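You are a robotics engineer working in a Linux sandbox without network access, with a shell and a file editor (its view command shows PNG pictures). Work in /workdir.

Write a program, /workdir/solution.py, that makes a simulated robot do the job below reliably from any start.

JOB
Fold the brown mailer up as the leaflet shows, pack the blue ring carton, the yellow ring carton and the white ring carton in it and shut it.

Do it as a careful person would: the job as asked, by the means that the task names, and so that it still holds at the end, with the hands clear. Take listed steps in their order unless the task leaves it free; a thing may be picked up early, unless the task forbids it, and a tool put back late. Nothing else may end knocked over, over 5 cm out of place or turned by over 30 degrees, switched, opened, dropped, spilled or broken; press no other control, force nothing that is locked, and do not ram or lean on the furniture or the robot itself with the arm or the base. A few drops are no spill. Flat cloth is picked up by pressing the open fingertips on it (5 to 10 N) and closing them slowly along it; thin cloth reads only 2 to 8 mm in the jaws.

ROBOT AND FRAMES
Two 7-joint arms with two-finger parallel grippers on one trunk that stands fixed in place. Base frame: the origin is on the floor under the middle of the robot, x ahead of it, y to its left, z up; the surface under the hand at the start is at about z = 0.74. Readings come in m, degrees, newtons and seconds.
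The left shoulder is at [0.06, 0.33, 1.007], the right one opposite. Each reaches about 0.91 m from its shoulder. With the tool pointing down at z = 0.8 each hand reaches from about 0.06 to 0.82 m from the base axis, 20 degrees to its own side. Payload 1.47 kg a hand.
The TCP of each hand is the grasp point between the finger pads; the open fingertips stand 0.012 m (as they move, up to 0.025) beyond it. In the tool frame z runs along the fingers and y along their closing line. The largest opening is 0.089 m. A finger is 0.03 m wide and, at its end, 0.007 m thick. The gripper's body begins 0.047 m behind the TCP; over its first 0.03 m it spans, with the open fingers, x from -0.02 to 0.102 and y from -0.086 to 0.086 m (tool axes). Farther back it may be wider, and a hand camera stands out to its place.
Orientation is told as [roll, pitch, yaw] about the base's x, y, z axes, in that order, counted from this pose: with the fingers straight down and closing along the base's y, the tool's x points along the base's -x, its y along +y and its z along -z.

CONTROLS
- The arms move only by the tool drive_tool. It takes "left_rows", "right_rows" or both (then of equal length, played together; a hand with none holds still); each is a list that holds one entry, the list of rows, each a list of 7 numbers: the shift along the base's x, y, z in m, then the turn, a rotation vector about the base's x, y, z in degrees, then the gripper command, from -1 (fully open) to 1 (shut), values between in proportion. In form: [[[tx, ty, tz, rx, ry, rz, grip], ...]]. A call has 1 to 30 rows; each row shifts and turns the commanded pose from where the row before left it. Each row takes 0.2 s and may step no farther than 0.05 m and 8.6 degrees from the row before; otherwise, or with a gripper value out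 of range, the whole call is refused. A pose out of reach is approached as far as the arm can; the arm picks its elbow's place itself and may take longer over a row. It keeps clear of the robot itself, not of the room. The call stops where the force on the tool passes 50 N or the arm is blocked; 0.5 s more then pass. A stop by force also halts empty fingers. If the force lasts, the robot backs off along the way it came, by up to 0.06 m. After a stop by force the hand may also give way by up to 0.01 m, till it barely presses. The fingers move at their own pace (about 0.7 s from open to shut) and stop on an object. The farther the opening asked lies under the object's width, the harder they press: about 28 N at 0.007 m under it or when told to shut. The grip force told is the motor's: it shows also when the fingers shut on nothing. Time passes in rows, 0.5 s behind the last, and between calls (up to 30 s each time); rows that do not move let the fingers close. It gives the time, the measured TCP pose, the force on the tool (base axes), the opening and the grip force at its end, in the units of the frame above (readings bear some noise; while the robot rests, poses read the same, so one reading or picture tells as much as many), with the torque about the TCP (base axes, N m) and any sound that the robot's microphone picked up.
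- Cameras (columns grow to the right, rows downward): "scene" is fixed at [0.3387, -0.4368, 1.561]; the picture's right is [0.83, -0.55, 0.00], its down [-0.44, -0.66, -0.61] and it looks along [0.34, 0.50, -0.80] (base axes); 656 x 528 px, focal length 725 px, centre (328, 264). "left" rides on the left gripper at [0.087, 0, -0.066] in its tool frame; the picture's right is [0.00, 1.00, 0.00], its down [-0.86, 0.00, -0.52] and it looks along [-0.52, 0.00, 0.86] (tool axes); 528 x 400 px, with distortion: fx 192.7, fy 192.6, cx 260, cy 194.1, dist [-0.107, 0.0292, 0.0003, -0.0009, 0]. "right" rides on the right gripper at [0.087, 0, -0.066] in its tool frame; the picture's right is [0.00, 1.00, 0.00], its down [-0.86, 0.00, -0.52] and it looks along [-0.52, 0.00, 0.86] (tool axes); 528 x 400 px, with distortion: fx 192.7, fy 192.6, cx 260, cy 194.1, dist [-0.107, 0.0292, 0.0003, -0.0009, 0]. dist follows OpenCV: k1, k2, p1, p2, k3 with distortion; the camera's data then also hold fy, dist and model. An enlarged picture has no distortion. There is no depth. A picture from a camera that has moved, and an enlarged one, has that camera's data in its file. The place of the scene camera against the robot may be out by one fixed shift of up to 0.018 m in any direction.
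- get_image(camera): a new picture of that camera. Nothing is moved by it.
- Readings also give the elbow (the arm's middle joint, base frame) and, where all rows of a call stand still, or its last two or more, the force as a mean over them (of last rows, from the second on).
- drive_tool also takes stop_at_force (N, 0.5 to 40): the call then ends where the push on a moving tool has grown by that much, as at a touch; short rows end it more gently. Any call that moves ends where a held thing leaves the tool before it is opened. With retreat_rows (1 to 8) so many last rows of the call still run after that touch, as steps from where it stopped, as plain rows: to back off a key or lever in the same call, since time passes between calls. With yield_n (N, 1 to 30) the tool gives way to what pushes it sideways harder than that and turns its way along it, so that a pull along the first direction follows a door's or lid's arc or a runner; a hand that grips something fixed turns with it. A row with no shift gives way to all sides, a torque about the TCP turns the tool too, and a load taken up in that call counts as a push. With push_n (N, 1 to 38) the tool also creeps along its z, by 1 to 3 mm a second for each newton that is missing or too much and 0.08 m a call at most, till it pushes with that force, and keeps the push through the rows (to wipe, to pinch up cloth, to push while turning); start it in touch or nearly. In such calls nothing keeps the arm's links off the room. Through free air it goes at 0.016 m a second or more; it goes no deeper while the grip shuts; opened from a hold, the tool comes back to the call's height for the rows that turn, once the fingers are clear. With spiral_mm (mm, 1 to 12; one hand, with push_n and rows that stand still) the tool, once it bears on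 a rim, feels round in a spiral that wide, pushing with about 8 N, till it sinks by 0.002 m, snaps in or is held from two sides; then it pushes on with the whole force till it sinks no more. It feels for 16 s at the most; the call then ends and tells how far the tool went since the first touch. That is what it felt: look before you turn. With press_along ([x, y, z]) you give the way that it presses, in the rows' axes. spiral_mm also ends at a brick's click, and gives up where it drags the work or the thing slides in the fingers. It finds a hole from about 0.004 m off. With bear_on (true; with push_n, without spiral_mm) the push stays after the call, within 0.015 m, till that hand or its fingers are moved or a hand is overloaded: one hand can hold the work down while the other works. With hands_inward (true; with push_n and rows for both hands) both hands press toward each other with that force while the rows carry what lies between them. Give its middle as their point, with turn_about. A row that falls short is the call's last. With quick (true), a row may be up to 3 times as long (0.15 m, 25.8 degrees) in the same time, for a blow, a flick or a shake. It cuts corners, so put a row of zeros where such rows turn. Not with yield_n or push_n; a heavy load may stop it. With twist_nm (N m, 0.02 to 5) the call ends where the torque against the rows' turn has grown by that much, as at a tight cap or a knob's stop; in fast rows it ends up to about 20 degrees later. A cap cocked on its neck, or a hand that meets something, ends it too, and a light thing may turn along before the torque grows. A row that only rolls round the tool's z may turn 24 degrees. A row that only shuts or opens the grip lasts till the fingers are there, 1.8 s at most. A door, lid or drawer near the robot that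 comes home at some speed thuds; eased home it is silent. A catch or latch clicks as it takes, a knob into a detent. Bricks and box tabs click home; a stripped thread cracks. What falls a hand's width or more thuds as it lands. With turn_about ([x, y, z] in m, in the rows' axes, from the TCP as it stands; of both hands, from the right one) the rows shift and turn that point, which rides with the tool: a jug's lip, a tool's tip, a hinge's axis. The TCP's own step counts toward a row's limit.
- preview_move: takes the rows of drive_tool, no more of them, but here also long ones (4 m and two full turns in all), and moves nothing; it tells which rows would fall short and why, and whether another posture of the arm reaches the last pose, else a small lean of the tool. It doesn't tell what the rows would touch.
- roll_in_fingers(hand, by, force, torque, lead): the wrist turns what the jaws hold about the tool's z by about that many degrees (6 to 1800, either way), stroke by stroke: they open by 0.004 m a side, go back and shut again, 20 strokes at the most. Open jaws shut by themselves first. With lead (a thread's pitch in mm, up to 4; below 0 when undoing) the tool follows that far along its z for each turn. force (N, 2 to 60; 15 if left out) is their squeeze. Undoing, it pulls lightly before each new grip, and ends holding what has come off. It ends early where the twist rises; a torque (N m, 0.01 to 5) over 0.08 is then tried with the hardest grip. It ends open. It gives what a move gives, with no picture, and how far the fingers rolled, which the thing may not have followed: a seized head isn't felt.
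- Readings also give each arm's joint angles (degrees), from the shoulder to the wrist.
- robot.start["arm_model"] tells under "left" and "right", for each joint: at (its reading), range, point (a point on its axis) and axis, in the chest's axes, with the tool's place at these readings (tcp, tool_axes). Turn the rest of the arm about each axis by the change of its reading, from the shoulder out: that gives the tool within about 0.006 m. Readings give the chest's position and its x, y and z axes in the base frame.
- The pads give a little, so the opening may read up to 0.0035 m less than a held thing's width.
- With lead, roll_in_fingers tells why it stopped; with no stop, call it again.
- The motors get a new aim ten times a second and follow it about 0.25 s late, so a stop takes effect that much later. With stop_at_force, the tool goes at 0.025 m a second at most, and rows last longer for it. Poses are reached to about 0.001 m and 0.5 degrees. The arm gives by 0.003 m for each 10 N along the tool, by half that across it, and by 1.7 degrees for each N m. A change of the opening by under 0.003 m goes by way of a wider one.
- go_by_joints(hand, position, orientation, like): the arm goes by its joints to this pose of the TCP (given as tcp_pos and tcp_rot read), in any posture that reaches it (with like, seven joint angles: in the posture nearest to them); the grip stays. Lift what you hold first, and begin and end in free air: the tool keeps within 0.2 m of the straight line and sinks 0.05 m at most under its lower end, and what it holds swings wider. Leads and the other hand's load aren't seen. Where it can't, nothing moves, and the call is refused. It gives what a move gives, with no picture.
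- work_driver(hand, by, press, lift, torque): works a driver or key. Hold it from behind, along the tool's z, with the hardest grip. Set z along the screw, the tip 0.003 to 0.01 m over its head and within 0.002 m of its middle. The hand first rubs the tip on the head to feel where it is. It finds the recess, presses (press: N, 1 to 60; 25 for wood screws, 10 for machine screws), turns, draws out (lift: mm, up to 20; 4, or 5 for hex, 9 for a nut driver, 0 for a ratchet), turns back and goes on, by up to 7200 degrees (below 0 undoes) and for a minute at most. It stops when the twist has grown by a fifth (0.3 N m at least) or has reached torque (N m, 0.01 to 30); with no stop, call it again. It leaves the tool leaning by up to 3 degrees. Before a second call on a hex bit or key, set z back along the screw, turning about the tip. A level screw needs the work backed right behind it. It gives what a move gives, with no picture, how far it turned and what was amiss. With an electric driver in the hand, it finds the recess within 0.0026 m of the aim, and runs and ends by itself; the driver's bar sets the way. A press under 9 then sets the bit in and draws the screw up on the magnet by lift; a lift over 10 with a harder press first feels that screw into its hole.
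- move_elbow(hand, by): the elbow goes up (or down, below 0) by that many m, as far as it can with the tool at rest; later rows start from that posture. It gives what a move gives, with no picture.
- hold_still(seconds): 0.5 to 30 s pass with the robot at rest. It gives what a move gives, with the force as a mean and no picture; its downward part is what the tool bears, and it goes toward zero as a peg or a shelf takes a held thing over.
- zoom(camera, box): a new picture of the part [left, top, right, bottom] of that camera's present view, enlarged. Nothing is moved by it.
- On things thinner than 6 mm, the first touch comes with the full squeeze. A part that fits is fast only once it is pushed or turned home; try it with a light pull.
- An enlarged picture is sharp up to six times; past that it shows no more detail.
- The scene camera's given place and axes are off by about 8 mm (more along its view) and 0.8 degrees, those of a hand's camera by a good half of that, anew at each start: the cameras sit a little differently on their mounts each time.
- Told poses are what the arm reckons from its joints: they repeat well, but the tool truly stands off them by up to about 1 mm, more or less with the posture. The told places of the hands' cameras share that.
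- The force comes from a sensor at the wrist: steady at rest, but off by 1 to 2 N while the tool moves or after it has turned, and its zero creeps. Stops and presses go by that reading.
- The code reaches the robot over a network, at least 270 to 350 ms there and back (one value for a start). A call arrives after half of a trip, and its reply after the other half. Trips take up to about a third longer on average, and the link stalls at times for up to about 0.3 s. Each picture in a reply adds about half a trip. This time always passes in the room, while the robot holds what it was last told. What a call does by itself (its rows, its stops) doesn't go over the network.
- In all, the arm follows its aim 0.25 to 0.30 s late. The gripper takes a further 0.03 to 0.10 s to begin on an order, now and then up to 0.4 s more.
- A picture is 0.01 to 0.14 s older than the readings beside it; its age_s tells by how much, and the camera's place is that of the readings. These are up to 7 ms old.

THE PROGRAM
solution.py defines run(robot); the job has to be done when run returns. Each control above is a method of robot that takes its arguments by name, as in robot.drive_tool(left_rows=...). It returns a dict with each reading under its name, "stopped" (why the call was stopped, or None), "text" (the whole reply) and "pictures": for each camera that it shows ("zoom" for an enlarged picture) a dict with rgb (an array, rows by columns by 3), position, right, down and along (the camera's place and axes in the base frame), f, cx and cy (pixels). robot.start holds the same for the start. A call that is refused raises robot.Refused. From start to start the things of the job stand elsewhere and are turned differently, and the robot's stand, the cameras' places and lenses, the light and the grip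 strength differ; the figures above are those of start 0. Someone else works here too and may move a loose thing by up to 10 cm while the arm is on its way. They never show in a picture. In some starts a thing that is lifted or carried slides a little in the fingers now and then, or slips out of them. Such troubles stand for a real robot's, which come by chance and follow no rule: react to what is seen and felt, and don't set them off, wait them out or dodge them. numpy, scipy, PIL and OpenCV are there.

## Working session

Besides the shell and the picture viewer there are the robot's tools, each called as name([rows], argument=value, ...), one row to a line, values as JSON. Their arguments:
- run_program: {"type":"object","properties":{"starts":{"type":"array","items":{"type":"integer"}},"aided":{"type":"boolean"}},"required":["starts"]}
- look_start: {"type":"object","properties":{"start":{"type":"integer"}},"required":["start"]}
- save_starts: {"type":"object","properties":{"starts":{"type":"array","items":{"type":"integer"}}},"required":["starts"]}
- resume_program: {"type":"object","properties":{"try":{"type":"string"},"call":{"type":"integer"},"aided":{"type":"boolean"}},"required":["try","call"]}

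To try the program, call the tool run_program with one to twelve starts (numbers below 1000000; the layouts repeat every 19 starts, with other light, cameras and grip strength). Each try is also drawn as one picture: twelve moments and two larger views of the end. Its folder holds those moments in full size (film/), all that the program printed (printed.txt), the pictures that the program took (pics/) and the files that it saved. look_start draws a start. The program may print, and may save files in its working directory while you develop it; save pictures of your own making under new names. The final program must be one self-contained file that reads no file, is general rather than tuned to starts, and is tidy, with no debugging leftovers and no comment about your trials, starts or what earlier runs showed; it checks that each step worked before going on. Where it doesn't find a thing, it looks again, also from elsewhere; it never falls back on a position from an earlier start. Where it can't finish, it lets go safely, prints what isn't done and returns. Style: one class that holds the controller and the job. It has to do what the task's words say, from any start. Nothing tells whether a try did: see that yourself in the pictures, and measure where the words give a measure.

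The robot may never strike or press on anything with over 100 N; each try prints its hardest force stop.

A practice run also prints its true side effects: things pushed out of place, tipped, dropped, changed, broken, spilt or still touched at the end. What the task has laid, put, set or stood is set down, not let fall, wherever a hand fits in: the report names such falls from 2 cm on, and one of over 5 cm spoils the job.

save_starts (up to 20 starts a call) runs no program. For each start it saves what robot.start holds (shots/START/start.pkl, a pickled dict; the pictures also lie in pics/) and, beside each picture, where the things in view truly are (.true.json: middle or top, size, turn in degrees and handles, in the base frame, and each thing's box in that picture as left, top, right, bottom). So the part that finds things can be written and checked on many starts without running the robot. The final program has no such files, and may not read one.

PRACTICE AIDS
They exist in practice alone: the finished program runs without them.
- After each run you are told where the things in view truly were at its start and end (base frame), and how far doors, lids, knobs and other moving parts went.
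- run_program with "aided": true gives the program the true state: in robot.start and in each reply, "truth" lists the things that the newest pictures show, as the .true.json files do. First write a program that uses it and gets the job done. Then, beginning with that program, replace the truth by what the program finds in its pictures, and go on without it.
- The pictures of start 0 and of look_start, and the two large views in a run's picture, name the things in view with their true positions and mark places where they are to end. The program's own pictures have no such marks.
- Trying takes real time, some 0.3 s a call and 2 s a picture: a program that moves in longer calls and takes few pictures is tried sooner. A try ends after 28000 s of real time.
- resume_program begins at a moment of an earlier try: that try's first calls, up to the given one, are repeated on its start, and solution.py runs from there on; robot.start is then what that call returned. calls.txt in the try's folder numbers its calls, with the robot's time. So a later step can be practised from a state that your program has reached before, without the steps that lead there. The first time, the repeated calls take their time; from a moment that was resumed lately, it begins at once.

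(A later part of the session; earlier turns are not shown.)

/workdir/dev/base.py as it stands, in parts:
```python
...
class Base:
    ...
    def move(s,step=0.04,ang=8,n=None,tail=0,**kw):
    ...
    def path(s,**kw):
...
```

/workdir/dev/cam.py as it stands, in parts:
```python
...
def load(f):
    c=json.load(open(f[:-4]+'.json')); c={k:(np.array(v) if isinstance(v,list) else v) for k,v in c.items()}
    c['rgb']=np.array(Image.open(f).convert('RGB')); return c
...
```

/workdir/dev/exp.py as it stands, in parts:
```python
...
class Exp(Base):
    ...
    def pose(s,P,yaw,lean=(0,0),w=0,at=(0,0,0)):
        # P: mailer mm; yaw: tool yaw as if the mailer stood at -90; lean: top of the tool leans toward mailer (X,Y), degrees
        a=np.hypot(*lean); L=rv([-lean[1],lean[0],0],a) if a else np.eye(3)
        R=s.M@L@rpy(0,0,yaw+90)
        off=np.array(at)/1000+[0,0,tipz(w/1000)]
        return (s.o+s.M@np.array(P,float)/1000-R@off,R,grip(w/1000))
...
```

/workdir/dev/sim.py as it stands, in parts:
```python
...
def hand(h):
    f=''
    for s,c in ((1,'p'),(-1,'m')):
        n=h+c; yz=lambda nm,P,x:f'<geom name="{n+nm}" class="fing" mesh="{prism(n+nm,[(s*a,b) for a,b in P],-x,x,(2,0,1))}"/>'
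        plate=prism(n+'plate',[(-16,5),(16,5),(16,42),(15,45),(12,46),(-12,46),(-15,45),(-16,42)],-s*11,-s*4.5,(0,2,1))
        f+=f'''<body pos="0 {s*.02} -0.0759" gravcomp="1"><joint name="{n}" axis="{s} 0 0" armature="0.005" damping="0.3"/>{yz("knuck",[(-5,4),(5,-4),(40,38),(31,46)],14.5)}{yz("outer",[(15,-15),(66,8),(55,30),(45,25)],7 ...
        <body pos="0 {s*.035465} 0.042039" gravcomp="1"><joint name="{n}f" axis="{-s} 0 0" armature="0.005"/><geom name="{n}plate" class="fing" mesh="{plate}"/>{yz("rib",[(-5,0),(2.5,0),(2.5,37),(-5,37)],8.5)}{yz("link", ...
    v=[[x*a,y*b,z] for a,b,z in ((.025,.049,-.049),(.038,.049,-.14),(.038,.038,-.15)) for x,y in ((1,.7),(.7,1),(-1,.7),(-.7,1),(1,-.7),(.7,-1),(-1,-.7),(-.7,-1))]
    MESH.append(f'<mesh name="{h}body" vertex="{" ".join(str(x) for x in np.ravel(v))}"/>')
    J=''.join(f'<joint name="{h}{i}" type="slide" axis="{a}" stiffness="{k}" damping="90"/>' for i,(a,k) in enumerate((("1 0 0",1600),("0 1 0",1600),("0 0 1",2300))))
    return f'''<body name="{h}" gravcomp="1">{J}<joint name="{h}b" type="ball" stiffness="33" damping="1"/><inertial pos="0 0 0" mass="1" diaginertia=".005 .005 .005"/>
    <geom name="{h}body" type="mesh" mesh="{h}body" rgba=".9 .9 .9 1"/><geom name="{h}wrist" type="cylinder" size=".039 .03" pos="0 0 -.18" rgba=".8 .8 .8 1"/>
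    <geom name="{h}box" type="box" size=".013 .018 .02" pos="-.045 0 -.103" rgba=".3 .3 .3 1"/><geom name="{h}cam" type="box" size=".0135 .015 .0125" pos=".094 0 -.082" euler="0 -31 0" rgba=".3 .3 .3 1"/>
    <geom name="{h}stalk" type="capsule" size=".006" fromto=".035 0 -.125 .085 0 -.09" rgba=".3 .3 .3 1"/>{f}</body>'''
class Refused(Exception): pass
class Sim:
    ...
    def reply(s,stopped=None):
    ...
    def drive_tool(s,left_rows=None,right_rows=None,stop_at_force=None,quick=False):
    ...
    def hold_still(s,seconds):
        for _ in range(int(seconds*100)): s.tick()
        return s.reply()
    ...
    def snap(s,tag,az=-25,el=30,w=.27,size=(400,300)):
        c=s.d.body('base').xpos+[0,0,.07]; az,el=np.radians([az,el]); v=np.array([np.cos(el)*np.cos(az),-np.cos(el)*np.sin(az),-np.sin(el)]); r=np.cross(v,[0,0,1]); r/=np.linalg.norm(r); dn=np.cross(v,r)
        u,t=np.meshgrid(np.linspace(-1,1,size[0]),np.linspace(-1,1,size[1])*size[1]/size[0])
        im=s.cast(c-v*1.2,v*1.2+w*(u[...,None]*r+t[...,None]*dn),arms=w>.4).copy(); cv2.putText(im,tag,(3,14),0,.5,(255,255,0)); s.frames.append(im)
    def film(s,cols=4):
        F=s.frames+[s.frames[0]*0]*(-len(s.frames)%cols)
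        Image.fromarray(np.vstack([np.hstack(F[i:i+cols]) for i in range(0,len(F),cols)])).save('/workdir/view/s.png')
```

View /workdir/view/s.png

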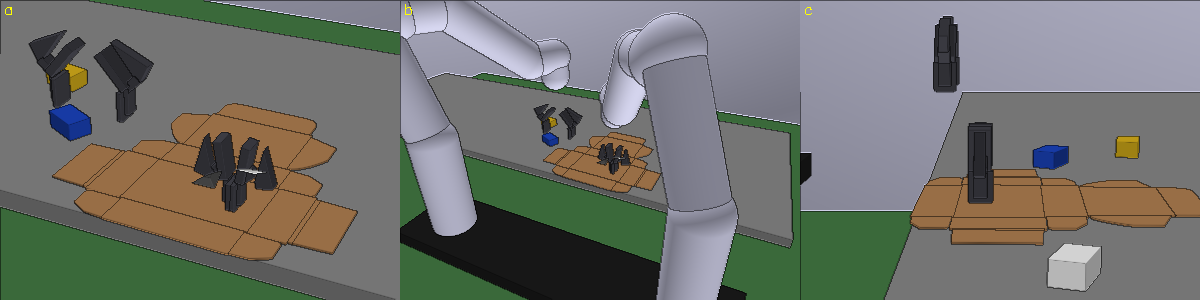

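```bash
cd /workdir && ls -la . dev view runs && cat dev/base.py dev/exp.py dev/mk.sh dev/log.sh dev/tr.py dev/cam.py
```

```text
.:
total 40
drwxr-xr-x  8 agent agent 4096 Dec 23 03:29 .
drwxr-xr-x 22 root  root  4096 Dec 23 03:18 ..
drwxr-xr-x  2 agent agent 4096 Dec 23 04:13 dev
drwxr-xr-x  2 agent agent 4096 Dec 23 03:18 pics
drwxr-xr-x 14 agent agent 4096 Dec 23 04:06 runs
drwxr-xr-x 21 agent agent 4096 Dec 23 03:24 shots
-rw-r--r--  1 agent agent 6985 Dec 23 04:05 solution.py
drwxr-xr-x  3 agent agent 4096 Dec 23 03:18 start0
drwxr-xr-x  2 agent agent 4096 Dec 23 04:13 view

dev:
total 64
drwxr-xr-x 2 agent agent  4096 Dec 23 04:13 .
drwxr-xr-x 8 agent agent  4096 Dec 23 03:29 ..
-rw-r--r-- 1 agent agent  2396 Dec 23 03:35 base.py
-rw-r--r-- 1 agent agent   854 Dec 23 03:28 cam.py
-rw-r--r-- 1 agent agent  2704 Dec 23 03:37 exp.py
-rw-r--r-- 1 agent agent  1224 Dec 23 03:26 geo.py
-rw-r--r-- 1 agent agent  1093 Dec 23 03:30 gripview.py
-rwxr-xr-x 1 agent agent   146 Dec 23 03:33 log.sh
-rwxr-xr-x 1 agent agent   138 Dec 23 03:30 mk.sh
-rw-r--r-- 1 agent agent   690 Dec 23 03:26 mont.py
-rw-r--r-- 1 agent agent 16351 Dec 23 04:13 sim.py
-rw-r--r-- 1 agent agent   597 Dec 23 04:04 top.py
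-rw-r--r-- 1 agent agent   508 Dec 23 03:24 tr.py

runs:
total 56
drwxr-xr-x 14 agent agent 4096 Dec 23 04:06 .
drwxr-xr-x  8 agent agent 4096 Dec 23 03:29 ..
drwxr-xr-x  4 agent agent 4096 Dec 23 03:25 002_start13
drwxr-xr-x  4 agent agent 4096 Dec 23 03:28 003_start16
drwxr-xr-x  4 agent agent 4096 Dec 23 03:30 004_start16
drwxr-xr-x  4 agent agent 4096 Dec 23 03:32 005_start17
drwxr-xr-x  4 agent agent 4096 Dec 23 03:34 006_start16
drwxr-xr-x  4 agent agent 4096 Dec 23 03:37 007_start16
drwxr-xr-x  4 agent agent 4096 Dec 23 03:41 008_start16
drwxr-xr-x  4 agent agent 4096 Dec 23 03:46 009_start16
drwxr-xr-x  4 agent agent 4096 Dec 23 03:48 010_start16
drwxr-xr-x  4 agent agent 4096 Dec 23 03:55 011_start16
drwxr-xr-x  4 agent agent 4096 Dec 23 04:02 012_start16
drwxr-xr-x  4 agent agent 4096 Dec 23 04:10 013_start16

view:
total 14472
drwxr-xr-x 2 agent agent    4096 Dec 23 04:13 .
drwxr-xr-x 8 agent agent    4096 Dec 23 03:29 ..
-rw-r--r-- 1 agent agent 2857406 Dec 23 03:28 m.png
-rw-r--r-- 1 agent agent 2865064 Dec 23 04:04 o.png
-rw-r--r-- 1 agent agent   79297 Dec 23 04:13 s.png
-rw-r--r-- 1 agent agent 2780390 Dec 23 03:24 scenes0.png
-rw-r--r-- 1 agent agent 2899933 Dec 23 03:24 scenes12.png
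-rw-r--r-- 1 agent agent  509102 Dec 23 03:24 scenes18.png
-rw-r--r-- 1 agent agent 2807295 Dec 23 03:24 scenes6.png
import numpy as np, json, pickle, cv2
from scipy.spatial.transform import Rotation as Rot
R0 = np.array([[-1.,0,0],[0,1,0],[0,0,-1]])
def rpy(r,p,y): return Rot.from_euler('xyz',[r,p,y],degrees=True).as_matrix()@R0
def to_rpy(R): return Rot.from_matrix(R@R0.T).as_euler('xyz',degrees=True)
def rv(axis,deg): return Rot.from_rotvec(np.radians(deg)*np.array(axis,float)/np.linalg.norm(axis)).as_matrix()
class Base:
    def __init__(s,robot):
        s.r=robot; s.last=robot.start; s.p={}; s.R={}; s.g={}
        if 'left_tcp_pos' not in s.last: s.last=robot.hold_still(seconds=0.5)
        for h in ('left','right'):
            s.sync(h); s.g[h]=1-2*s.last[h+'_gripper_width']/0.089
    def sync(s,h):
        s.p[h]=np.array(s.last[h+'_tcp_pos']); s.R[h]=rpy(*s.last[h+'_tcp_rot'])
    def move(s,step=0.04,ang=8,n=None,tail=0,**kw):
        T={h:kw.pop(h) for h in ('left','right') if h in kw}
        N=n or 1
        for h,(p,R,g) in list(T.items()):
            p=s.p[h] if p is None else np.array(p,float); R=s.R[h] if R is None else R; g=s.g[h] if g is None else g
            T[h]=(p,R,g)
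            N=max(N,int(np.ceil(np.linalg.norm(p-s.p[h])/step)),int(np.ceil(np.degrees(Rot.from_matrix(R@s.R[h].T).magnitude())/ang)))
        rows={}
        for h,(p,R,g) in T.items():
            rows[h]=[list((p-s.p[h])/N)+list(np.degrees(Rot.from_matrix(R@s.R[h].T).as_rotvec())/N)+[float(np.clip(g,-1,1))]]*N+[[0]*6+[float(np.clip(g,-1,1))]]*tail
            s.p[h],s.R[h],s.g[h]=p,R,g
        for k in range(0,N+tail,30):
            s.last=s.r.drive_tool(**{h+'_rows':[rows[h][k:k+30]] for h in rows},**kw)
            if s.last['stopped']:
                pass
                for h in T: s.sync(h)
                break
        return s.last
    def path(s,**kw):
        T={h:kw.pop(h) for h in ('left','right') if h in kw}
        N=max(len(v) for v in T.values()); rows={}
        for h,W in T.items():
            rows[h]=[]
            for p,R,g in list(W)+[W[-1]]*(N-len(W)):
                rows[h].append(list(p-s.p[h])+list(np.degrees(Rot.from_matrix(R@s.R[h].T).as_rotvec()))+[float(np.clip(g,-1,1))])
                s.p[h],s.R[h],s.g[h]=p,R,g
        for k in range(0,N,30):
            s.last=s.r.drive_tool(**{h+'_rows':[rows[h][k:k+30]] for h in rows},**kw)
            if s.last['stopped']:
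                for h in T: s.sync(h)
                break
        return s.last
def tipz(w):
    y=0.035465-(0.0889-w)/2
    return 0.012+np.sqrt(0.055**2-y*y)-0.042039
def grip(w): return 1-2*w/0.089
SH={'front wall':'F','back wall':'B','lid':'lid','tuck flap':'tuck'}
for sd in ('left','right'):
    for a,b_ in (('front ear','fe'),('back ear','be'),('outer wall','o'),('wall top','t'),('inner wall','i'),('lid wing','w')): SH[sd+' '+a]=sd[0].upper()+b_
class Exp(Base):
    def __init__(s,robot):
        super().__init__(robot); s.log=open('log.txt','w'); s.z0=0.74
        s.frame()
    def things(s):
        t=s.last.get('truth') or []
        if isinstance(t,dict): t=t['things']
        return {x['name']:x for x in t}
    def frame(s):
        m=s.things()['brown mailer']; s.o=np.array([m['centre'][0],m['centre'][1],s.z0]); s.M=rv([0,0,1],m['yaw'])
    def pose(s,P,yaw,lean=(0,0),w=0,at=(0,0,0)):
        # P: mailer mm; yaw: tool yaw as if the mailer stood at -90; lean: top of the tool leans toward mailer (X,Y), degrees
        a=np.hypot(*lean); L=rv([-lean[1],lean[0],0],a) if a else np.eye(3)
        R=s.M@L@rpy(0,0,yaw+90)
        off=np.array(at)/1000+[0,0,tipz(w/1000)]
        return (s.o+s.M@np.array(P,float)/1000-R@off,R,grip(w/1000))
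    def tip(s,h):
        R=rpy(*s.last[h+'_tcp_rot']); return (np.array(s.last[h+'_tcp_pos'])+R[:,2]*tipz(s.last[h+'_gripper_width'])-s.o)@s.M*1000
    def say(s,tag,hs=('left','right')):
        T=s.things(); f=lambda v,d=1:'('+' '.join(f'{x:.{d}f}' for x in v)+')'
        t=f"{tag} t{s.last['time_s']:.0f} "
        for h in hs:
            t+=h[0].upper()+f(s.tip(h))+'f'+f(np.array(s.last[h+'_contact_force'])@s.M)+f"w{s.last[h+'_gripper_width']*1000:.0f} "
        m=T.get('brown mailer')
        if m: t+='M'+f((np.array(m['centre'])-s.o)@s.M*1000,0)+f"{m['yaw']:.0f}/{m['tilt']:.0f} "
        t+=' '.join(f"{v}={T['brown mailer '+k]['now']:.0f}" for k,v in SH.items() if 'brown mailer '+k in T and abs(T['brown mailer '+k]['now'])>0.4)
        if s.last['stopped']: t+=' STOP:'+str(s.last['stopped']).replace('the force on the tool changed by as much as was asked','touch').split(';')[0][11:120]
        print(t,file=s.log,flush=True)
    def rel(s,h,d,**kw):
        return s.move(**{h:(s.p[h]+s.M@np.array(d,float)/1000,None,None)},**kw)
    def shot(s,P=(0,0,30),w=0.28):
        sc=s.r.start['pictures'].get('scene') if s.r.start.get('pictures') else None
        if sc is None: sc=getattr(s,'sc',None) or s.r.get_image(camera='scene')['pictures']['scene']
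        s.sc=sc; P=s.o+s.M@np.array(P)/1000
        w=min(320,w*sc['f']/np.linalg.norm(P-sc['position'])); u=np.clip(proj(sc,P),[w,w*0.8],[656-w,528-w*0.8])
        s.r.zoom(camera='scene',box=[int(u[0]-w),int(u[1]-w*0.8),int(u[0]+w),int(u[1]+w*0.8)])
#!/bin/bash
cd /workdir; (cat dev/base.py; sed -n '/^def proj/,/^def ortho/p' dev/cam.py | head -n -1; cat dev/exp.py; cat) > solution.py
#!/bin/bash
cd /workdir; date +%T; d=$(ls -d runs/* | tail -1); echo $d; cat $d/log.txt | grep -v -E '^(left|right)_|^chest|^time_s|joints allow'
import json,sys
def things(s):
    T={}
    for c in ['scene','left','right']:
        for t in json.load(open(f'/workdir/shots/{s}/pics/000_{c}.true.json'))['things']:
            T[t['name']]=t
    return T
if __name__=='__main__':
    for s in range(19):
        T=things(s)
        print('---',s)
        for n,t in T.items():
            if 'size' in t: print('  ',n,t.get('centre',t.get('top')),t['size'],t['yaw'])
    names=set()
    for s in range(19): names|=set(things(s))
    print(sorted(names))
import numpy as np, json, cv2
from PIL import Image
def load(f):
    c=json.load(open(f[:-4]+'.json')); c={k:(np.array(v) if isinstance(v,list) else v) for k,v in c.items()}
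    c['rgb']=np.array(Image.open(f).convert('RGB')); return c
def proj(c,P):
    d=np.asarray(P,float)-c['position']; z=d@c['along']; x=d@c['right']/z; y=d@c['down']/z
    if c.get('dist') is not None:
        k1,k2,p1,p2,k3=c['dist']; r2=x*x+y*y; k=1+k1*r2+k2*r2*r2+k3*r2**3
        x,y=x*k+2*p1*x*y+p2*(r2+2*x*x), y*k+p1*(r2+2*y*y)+2*p2*x*y
    return np.stack([c['cx']+c['f']*x,c['cy']+c.get('fy',c['f'])*y],-1)
def ortho(c,o,ex,ey,xr,yr,res):
    X,Y=np.meshgrid(np.arange(xr[0],xr[1],res),np.arange(yr[1],yr[0],-res))
    P=np.array(o)+X[...,None]*ex+Y[...,None]*ey
    uv=(proj(c,P)-0.5).astype(np.float32)
    return cv2.remap(c['rgb'],uv[...,0],uv[...,1],cv2.INTER_CUBIC)
```

```bash
cd /workdir && python - <<'E'
s=open('dev/sim.py').read()
s=s.replace('''    <geom name="{h}body" type="mesh"''','''    <body gravcomp="1"><geom name="{h}body" density="10" type="mesh"''').replace('''<geom name="{h}wrist" type''','''<geom name="{h}wrist" density="10" type''').replace('''rgba=".3 .3 .3 1"/>{f}</body>''','''rgba=".3 .3 .3 1"/></body>{f}</body>''')
open('dev/sim.py','w').write(s)
E
cat > /tmp/t.py <<'E'
import sys; sys.path.insert(0,'/workdir/dev')
from sim import *
exec(open('/workdir/dev/base.py').read()); exec(open('/workdir/dev/exp.py').read())
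r=Sim(16,pose=(.455,0,-90),edge=.39,cartons=False); s=Exp(r)
s.move(left=s.pose((-40,15,10),0,(-15,0),w=89),right=s.pose((100,175,30),-270,(55,0)))
r.snap('a'); r.snap('b',az=25); r.snap('c',w=.6); r.snap('d',az=0,el=80); r.film(2); print(r.notes)
E
cd /tmp && time python t.py; ls /workdir/runs/002_start13/pics /workdir/runs/003_start16/pics
```

```text
{'WIDE right': np.float64(660.834125300596), 'REACH right[7]': np.float64(179.0501744733466), 'REACH right[1]': np.float64(1.3718508122755055), 'table/rightcam': np.float64(0.5288052560852575)}
/workdir/runs/002_start13/pics:
000_left.json
000_left.png
000_right.json
000_right.png
000_scene.json
000_scene.png
001_zoom.json
001_zoom.png
002_zoom.json
002_zoom.png
003_zoom.json
003_zoom.png
004_zoom.json
004_zoom.png

/workdir/runs/003_start16/pics:
000_left.json
000_left.png
000_right.json
000_right.png
000_scene.json
000_scene.png
002_right.json
002_right.png
003_zoom.json
003_zoom.png
004_zoom.json
004_zoom.png
005_zoom.json
005_zoom.png
006_zoom.json
006_zoom.png
007_zoom.json
007_zoom.png
010_zoom.json
010_zoom.png
014_left.json
014_left.png
015_zoom.json
015_zoom.png
017_left.json
017_left.png
018_zoom.json
018_zoom.png
021_left.json
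021_left.png
022_zoom.json
022_zoom.png
024_left.json
024_left.png
025_zoom.json
025_zoom.png
028_left.json
028_left.png
029_zoom.json
029_zoom.png
real	0m1.189s
user	0m1.332s
sys	0m0.060s
```

View /workdir/view/s.png

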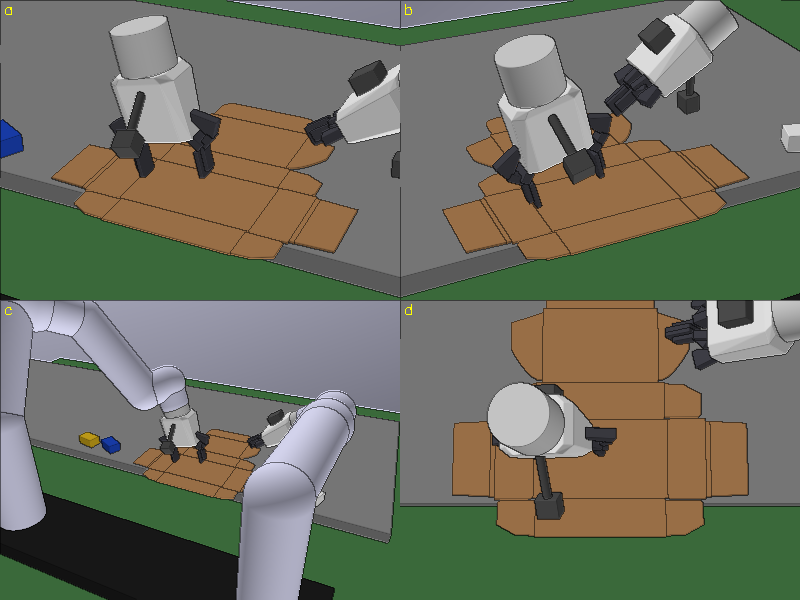

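View /workdir/start0/pics/000_scene.png

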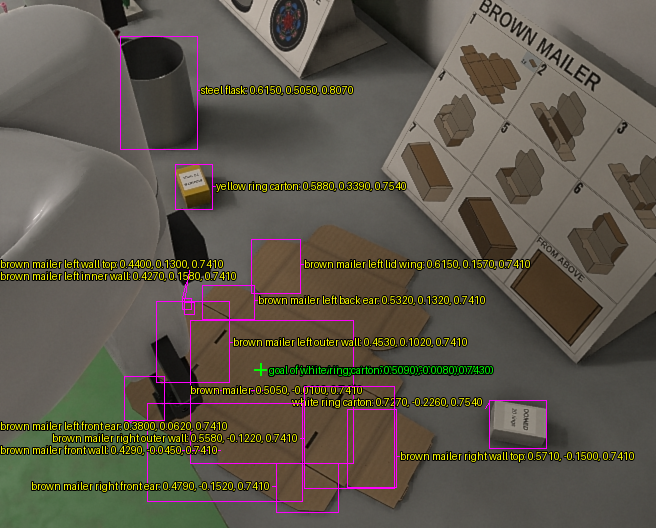

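```bash
cd /workdir && mkdir -p dev/p && cat > dev/p/core.py <<'E'
import cv2
import numpy as np
from scipy.spatial.transform import Rotation

HANDS = ("left", "right")
OPEN = 89.0
CARD = 3.0


def turn_about(axis, degrees):
    return Rotation.from_rotvec(np.radians(degrees) * np.asarray(axis, float)).as_matrix()


def tool_axes(yaw, lean):
    """Axes of a tool that points down, turned by yaw, its top leaning toward lean (degrees)."""
    return turn_about([-lean[1], lean[0], 0], 1) @ turn_about([0, 0, 1], yaw) @ np.diag([-1.0, 1, -1])


def tip_length(opening):
    """How far the fingertips stand beyond the TCP."""
    return np.sqrt(55.0 ** 2 - (opening / 2 - 9) ** 2) - 30


def polar(radius, degrees):
    return radius * np.array([np.cos(np.radians(degrees)), np.sin(np.radians(degrees))])


class Trouble(Exception):
    pass


class Job:
    def __init__(self, robot):
        self.robot = robot
        self.reading = robot.start
        self.table = 740.0
        self.place = np.zeros(3)
        self.side = 1
        self.aim = {"left": np.array([0, 0, 0, 140.0, 0, 0, OPEN]), "right": np.array([0, 0, 0, -140.0, 0, 0, OPEN])}
        for hand in HANDS:
            self.aim[hand] = self.measured(hand)

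    def measured(self, hand):
        axes = Rotation.from_euler("xyz", self.reading[hand + "_tcp_rot"], degrees=True).as_matrix()
        up, last = axes[:, 2], self.aim[hand]
        lean = np.degrees(up[:2] / np.sinc(np.arccos(min(up[2], 1)) / np.pi))
        level = turn_about([lean[1], -lean[0], 0], 1) @ axes
        yaw = last[3] + (np.degrees(np.arctan2(level[1, 0], level[0, 0])) - last[3] + 180) % 360 - 180
        tip = 1000 * np.array(self.reading[hand + "_tcp_pos"]) - up * tip_length(last[6])
        return np.r_[tip, yaw, lean, last[6]]

    def force(self, hand):
        return np.array(self.reading[hand + "_contact_force"])

    def opening(self, hand):
        return 1000 * self.reading[hand + "_gripper_width"]

    @staticmethod
    def row(a, b):
        axes = [tool_axes(p[3], p[4:6]) for p in (a, b)]
        tcp = [p[:3] - r[:, 2] * tip_length(p[6]) for p, r in zip((a, b), axes)]
        turn = Rotation.from_matrix(axes[1] @ axes[0].T).as_rotvec(degrees=True)
        return np.r_[(tcp[1] - tcp[0]) / 1000, turn, np.clip(1 - 2 * b[6] / OPEN, -1, 1)]

    def move(self, ways, step=35, rest=0, **options):
        ways = {hand: np.atleast_2d(ways.get(hand, self.aim[hand])) for hand in HANDS}
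        tracks = {hand: [self.aim[hand]] for hand in HANDS}
        for leg in range(max(map(len, ways.values()))):
            ends = {h: (tracks[h][-1], ways[h][min(leg, len(ways[h]) - 1)]) for h in HANDS}
            count = max(max(np.linalg.norm((b - a)[:3]) / step, np.linalg.norm((b - a)[3:6]) / 7.5) for a, b in ends.values())
            for hand, (a, b) in ends.items():
                tracks[hand] += [np.r_[p[:6], b[6]] for p in np.linspace(a, b, int(max(count - 1e-6, 0)) + 2)[1:]]
        for track in tracks.values():
            track += [track[-1]] * rest
        for first in range(0, len(tracks["left"]) - 1, 30):
            part = {hand: tracks[hand][first:first + 31] for hand in HANDS}
            rows = {h + "_rows": [[self.row(a, b).tolist() for a, b in zip(p, p[1:])]] for h, p in part.items()}
            self.reading = self.robot.drive_tool(**rows, **options)
            self.aim = {hand: part[hand][-1] for hand in HANDS}
            stopped = self.reading["stopped"] or next((k for k in self.reading if "out of reach" in k), None)
            if stopped:
                self.aim = {hand: np.r_[part[hand][len(part[hand]) // 2][:6], part[hand][-1][6]] for hand in HANDS}
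                self.aim = {hand: self.measured(hand) for hand in HANDS}
                if "as was asked" not in stopped:
                    raise Trouble(stopped)
                return True
        return False

    def shifted(self, hand, by=(0, 0, 0), opening=None):
        aim = self.aim[hand]
        return np.r_[aim[:3] + by, aim[3:6], aim[6] if opening is None else opening]

    @property
    def worker(self):
        return HANDS[self.side > 0]

    @property
    def holder(self):
        return HANDS[self.side < 0]

    def along(self, vector):
        return turn_about([0, 0, 1], self.place[2] - 90) @ (np.asarray(vector, float) * [self.side, 1, 1])

    def pose(self, point, yaw=0, lean=(0, 0), opening=0, at=(0, 0, 0)):
        yaw, lean = self.side * yaw + self.place[2], self.along([*lean, 0])[:2]
        tip = np.r_[self.place[:2], self.table] + self.along(point) - tool_axes(yaw, lean) @ (np.array(at) * [1, self.side, 1])
        return np.r_[tip, yaw, lean, opening]

    @staticmethod
    def above(pose, height):
        return pose + [0, 0, height, 0, 0, 0, 0]

    def travel(self, goals, height=90):
        ways = {}
        for hand, goal in goals.items():
            now = self.aim[hand]
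            ways[hand] = [self.above(p, max(0, self.table + height - p[2])) for p in (now, goal)] + [goal]
        self.move(ways)

    def press(self, hand, gap, push=22):
        zero = self.force(hand)
        inward = np.array([60, 330 if hand == "left" else -330]) - self.aim[hand][:2]
        inward = inward / np.linalg.norm(inward)
        self.move({hand: [self.shifted(hand, (0, 0, -gap)), self.shifted(hand, (*(0.15 * push * inward), -gap - push / 2.3))]}, step=4, rest=2)
        error = self.force(hand) - zero - [0, 0, push]
        if np.abs(error).max() > 2.5:
            self.move({hand: self.shifted(hand, np.clip(error / 2.5, -4, 4))}, step=3, rest=2)
E
cat > dev/p/dbg.py <<'E'

SH={'front wall':'F','back wall':'B','lid':'lid','tuck flap':'tuck'}
for sd in ('left','right'):
    for a,b_ in (('front ear','fe'),('back ear','be'),('outer wall','o'),('wall top','t'),('inner wall','i'),('lid wing','w')): SH[sd+' '+a]=sd[0].upper()+b_
class Dbg:
    def begin(s,keep=False):
        s.log=open('log.txt','w'); s.known={}; s.fake=hasattr(s.robot,'snap'); s.shown={}; s.sc=(s.robot.start.get('pictures') or {}).get('scene')
        for h in HANDS:
            s.aim[h][6]=0 if s.opening(h)<1 or s.reading.get(h+'_grasp_force',0)>10 else round(s.opening(h)); s.aim[h]=s.measured(h)
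    def things(s):
        t=s.reading.get('truth') or []
        if isinstance(t,dict): t=t['things']
        return {x['name']:x for x in t}
    def true_place(s):
        m=s.things()['brown mailer']; return np.array([m['centre'][0]*1000,m['centre'][1]*1000,(m['yaw']+270)%360-180])
    def say(s,tag,hs=None,pic=False,**view):
        T=s.things(); f=lambda v,d=0:'('+' '.join(f'{x:.{d}f}' for x in v)+')'; M=turn_about([0,0,1],s.place[2]-90); o=np.r_[s.place[:2],s.table]
        t=f"{tag} t{s.reading['time_s']:.0f} "
        for h in hs or HANDS:
            t+=h[0].upper()+f((s.measured(h)[:3]-o)@M)+'f'+f(s.force(h)@M)+(f"w{s.opening(h):.1f} " if 1<s.opening(h)<88 else ' ')
        m=T.get('brown mailer')
        if m: t+='M'+f((np.array(m['centre'])*1000-o)@M,1)+f"{(s.true_place()[2]-s.place[2]+180)%360-180:.1f}/{m['tilt']:.0f} "
        for k,v in SH.items():
            if 'brown mailer '+k in T:
                a=T['brown mailer '+k]['now']
                if abs(a-s.shown.get(v,0))>0.9: t+=f'{v}={a:.0f} '; s.shown[v]=a
        for l in s.reading.get('text','').split('\n'):
            if 'sound' in l or 'click' in l or 'thud' in l: t+=' ['+l[:80]+']'
        if s.fake:
            if s.robot.notes: t+=' !'+' '.join(f'{k}={v:.0f}' for k,v in s.robot.notes.items()); s.robot.notes={}
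            if pic: s.robot.snap(tag,**view)
        elif pic==2: s.shot()
        print(t,file=s.log,flush=True)
    def shot(s,P=(0,0,60),w=0.24):
        if s.sc is None: s.sc=s.robot.get_image(camera='scene')['pictures']['scene']
        c=s.sc; d=(np.r_[s.place[:2],s.table]+s.along(P))/1000-c['position']; z=d@c['along']
        w=min(320,w*c['f']/z); u=np.clip([c['cx']+c['f']*(d@c['right'])/z,c['cy']+c['f']*(d@c['down'])/z],[w,w*0.8],[656-w,528-w*0.8])
        s.robot.zoom(camera='scene',box=[int(u[0]-w),int(u[1]-w*0.8),int(u[0]+w),int(u[1]+w*0.8)])
def run(robot):
    import traceback
    if 'left_tcp_pos' not in robot.start: robot.start=robot.hold_still(seconds=0.5)
    s=Dev(robot); s.begin()
    try: s.main()
    except Exception as e:
        print('EXC',traceback.format_exc(limit=-3)[-700:],file=s.log); s.say('end',pic=2)
    s.log.flush()
    return s
E
cat > dev/mk.sh <<'E'
#!/bin/bash
# usage: mk.sh file...  (parts in dev/p) ; stdin = last part
cd /workdir; (for f in "$@"; do cat dev/p/$f.py; done; cat dev/p/dbg.py; cat) > solution.py
E
cat > dev/off.py <<'E'
"""run solution.py in the stand-in: off.py [edge|start=N] [load=name] [save=name]"""
import sys,os; sys.path.insert(0,'/workdir/dev')
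from sim import *
A=dict(a.split('=') for a in sys.argv[1:]); os.chdir('/tmp')
if 'load' in A:
    r=pickle.load(open('/tmp/'+A['load']+'.pk','rb')); r.frames=[]; r.start.update(r.reply())
elif 'start' in A: r=Sim(int(A['start']))
else: e=float(A.get('edge',.39)); r=Sim(16,pose=(e+.065,0,-90),edge=e,cartons=False)
G={}; exec(compile(open('/workdir/solution.py').read(),'/workdir/solution.py','exec'),G); s=G['run'](r)
print(open('log.txt').read(),end='')
if r.frames: r.film(int(A.get('cols',4)))
if 'save' in A: pickle.dump(r,open('/tmp/'+A['save']+'.pk','wb'))
E
cat > dev/p/fold.py <<'E'

    def raise_back_wall(self):
        self.side = 1
        lean = (62, 0)
        under = dict(yaw=-90, lean=lean, at=(-16, 0, 0))
        self.travel({"left": self.pose((-25, -104, 12), 0, (-10, 0), at=(-14, 0, 0)), "right": self.pose((160, 180, 4), **under)}, height=60)
        self.say('ready', pic=1)
        self.move({"left": self.shifted("left", (0, 0, -23))}, step=3, rest=2)
        self.say('seesaw', pic=2)
        self.move({"right": self.pose((110, 180, 4), **under)}, step=15)
        self.say('under', pic=1)
        self.move({"left": self.shifted("left", (0, 0, 23))}, step=4)
        self.say('let')
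        self.travel({"left": self.pose((10, -25, 23), 0, (-10, -20), OPEN, at=(12, -48, 0))}, height=45)
        self.move({"left": self.pose((-10, -25, 23), 0, (0, -20), OPEN, at=(12, 0, 0))})
        self.press("left", 20)
        self.say('held', pic=1)
        for a0 in (15, 40, 70):
            self.move({"right": [self.behind_lid(a) for a in range(a0, a0 + 36, 5)]}, step=11)
            self.say('sweep', pic=a0 == 70)
        self.move({"right": [self.behind_lid(a) for a in range(100, 39, -10)]}, step=22)
        self.say('back', pic=2)
        self.move({"left": self.shifted("left", (0, 0, 15))}, step=5)
        self.travel({"left": self.pose((-190, 0, 9), 270, (-15, 0), OPEN, at=(12, 0, 0))}, height=40)
        self.press("left", 6)
        self.say('side hold', pic=1)
        for a0, a1 in ((45, 90), (95, 130), (135, 145), (150, 155), (160, 160), (163, 163)):
            self.move({"right": [self.behind_lid(a) for a in range(a0, a1 + 1, 5)]}, step=11)
            self.say(f'sweep{a1}', pic=(a1 == 163) * 2)
        self.move({"right": [self.behind_lid(a) for a in range(160, 59, -10)]}, step=22)
        self.say('back', pic=2)
        self.move({"right": self.shifted("right", self.along((70, 0, 0)))})

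    def behind_lid(self, angle):
        y, z = polar(125, angle) + polar(14, angle - 90) + (57.4, 1.5)
        return self.pose((125, y, z), -90, (62, 0), at=(0, 0, -30))
E
dev/mk.sh core fold <<'E'
class Dev(Job,Dbg):
    def main(s):
        s.place=s.true_place(); s.raise_back_wall()
E
time python dev/off.py
```

```text
ready t5 L(-25 -118 12)f(-0 -0 -0) R(152 180 18)f(0 0 -0) M(-0.0 -0.0 1.5)0.0/0 
seesaw t7 L(-25 -118 -10)f(-0 0 1) R(152 180 18)f(-0 0 0) M(0.0 -3.3 19.3)-0.0/15 F=-4 B=-2 lid=-1 
under t9 L(-25 -118 -10)f(-0 -0 1) R(102 180 18)f(-0 0 0) M(0.0 -3.3 19.0)-0.0/15 
let t11 L(-25 -118 12)f(0 0 0) R(103 180 18)f(0 0 -0) M(-0.1 -2.2 14.8)-0.2/10 F=-0 B=1 lid=0 Lfe=1 Rw=2 
held t19 L(-11 -13 7)f(1 2 22) R(103 180 18)f(1 1 -1) M(-1.5 -1.8 1.6)0.6/0 B=15 lid=7 Lfe=0 Rw=10 
sweep t22 L(-11 -13 7)f(1 2 22) R(99 149 74)f(1 1 -1) M(-1.5 -1.9 1.5)0.6/0 B=44 
sweep t25 L(-11 -13 7)f(1 2 22) R(99 104 104)f(0 1 -0) M(-1.5 -1.9 1.5)0.6/0 B=68 lid=8 Rw=8 
sweep t27 L(-11 -13 7)f(1 2 22) R(99 39 112)f(0 1 0) M(-1.5 -2.0 1.5)0.6/0 B=101 Rw=6 
back t29 L(-11 -13 7)f(1 2 22) R(99 162 57)f(0 0 -0) M(-1.5 -2.0 1.5)0.6/0 B=48 lid=-1 Rw=-0 
side hold t44 L(-179 -1 6)f(1 1 22) R(99 162 57)f(-0 -0 -0) M(-1.6 -2.0 1.6)0.6/0 
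sweep90 t47 L(-179 -1 5)f(0 1 22) R(99 72 112)f(0 1 -0) M(-1.7 -3.0 4.1)0.3/1 B=86 lid=5 Lo=1 Rw=3 
sweep130 t50 L(-179 -1 5)f(-0 1 22) R(99 -11 93)f(1 2 2) M(-1.7 -5.8 1.6)-0.4/0 B=123 lid=15 Lbe=-1 Lo=-0 Rbe=-1 Rw=8 
sweep145 t51 L(-179 -1 5)f(-0 1 22) R(99 -36 71)f(0 1 2) M(-1.8 -6.3 1.6)-0.6/0 lid=46 Rw=7 
sweep155 t52 L(-179 -1 5)f(-0 1 22) R(99 -50 54)f(0 1 2) M(-1.8 -6.4 1.6)-0.6/0 lid=62 
sweep160 t53 L(-179 -1 6)f(-0 1 22) R(99 -55 44)f(0 0 2) M(-1.9 -6.5 1.6)-0.6/0 lid=70 
sweep163 t55 L(-179 -1 5)f(-0 1 22) R(99 -58 38)f(0 0 2) M(-1.9 -6.5 1.6)-0.6/0 lid=74 
back t58 L(-179 -1 6)f(-0 1 22) R(99 132 89)f(0 -0 0) M(-1.9 -6.4 1.5)-0.6/0 B=49 lid=32 Lbe=-0 Rbe=-0 Rw=-2  !Rw/rightmouter=0
real	0m5.788s
user	0m5.777s
sys	0m0.097s
```

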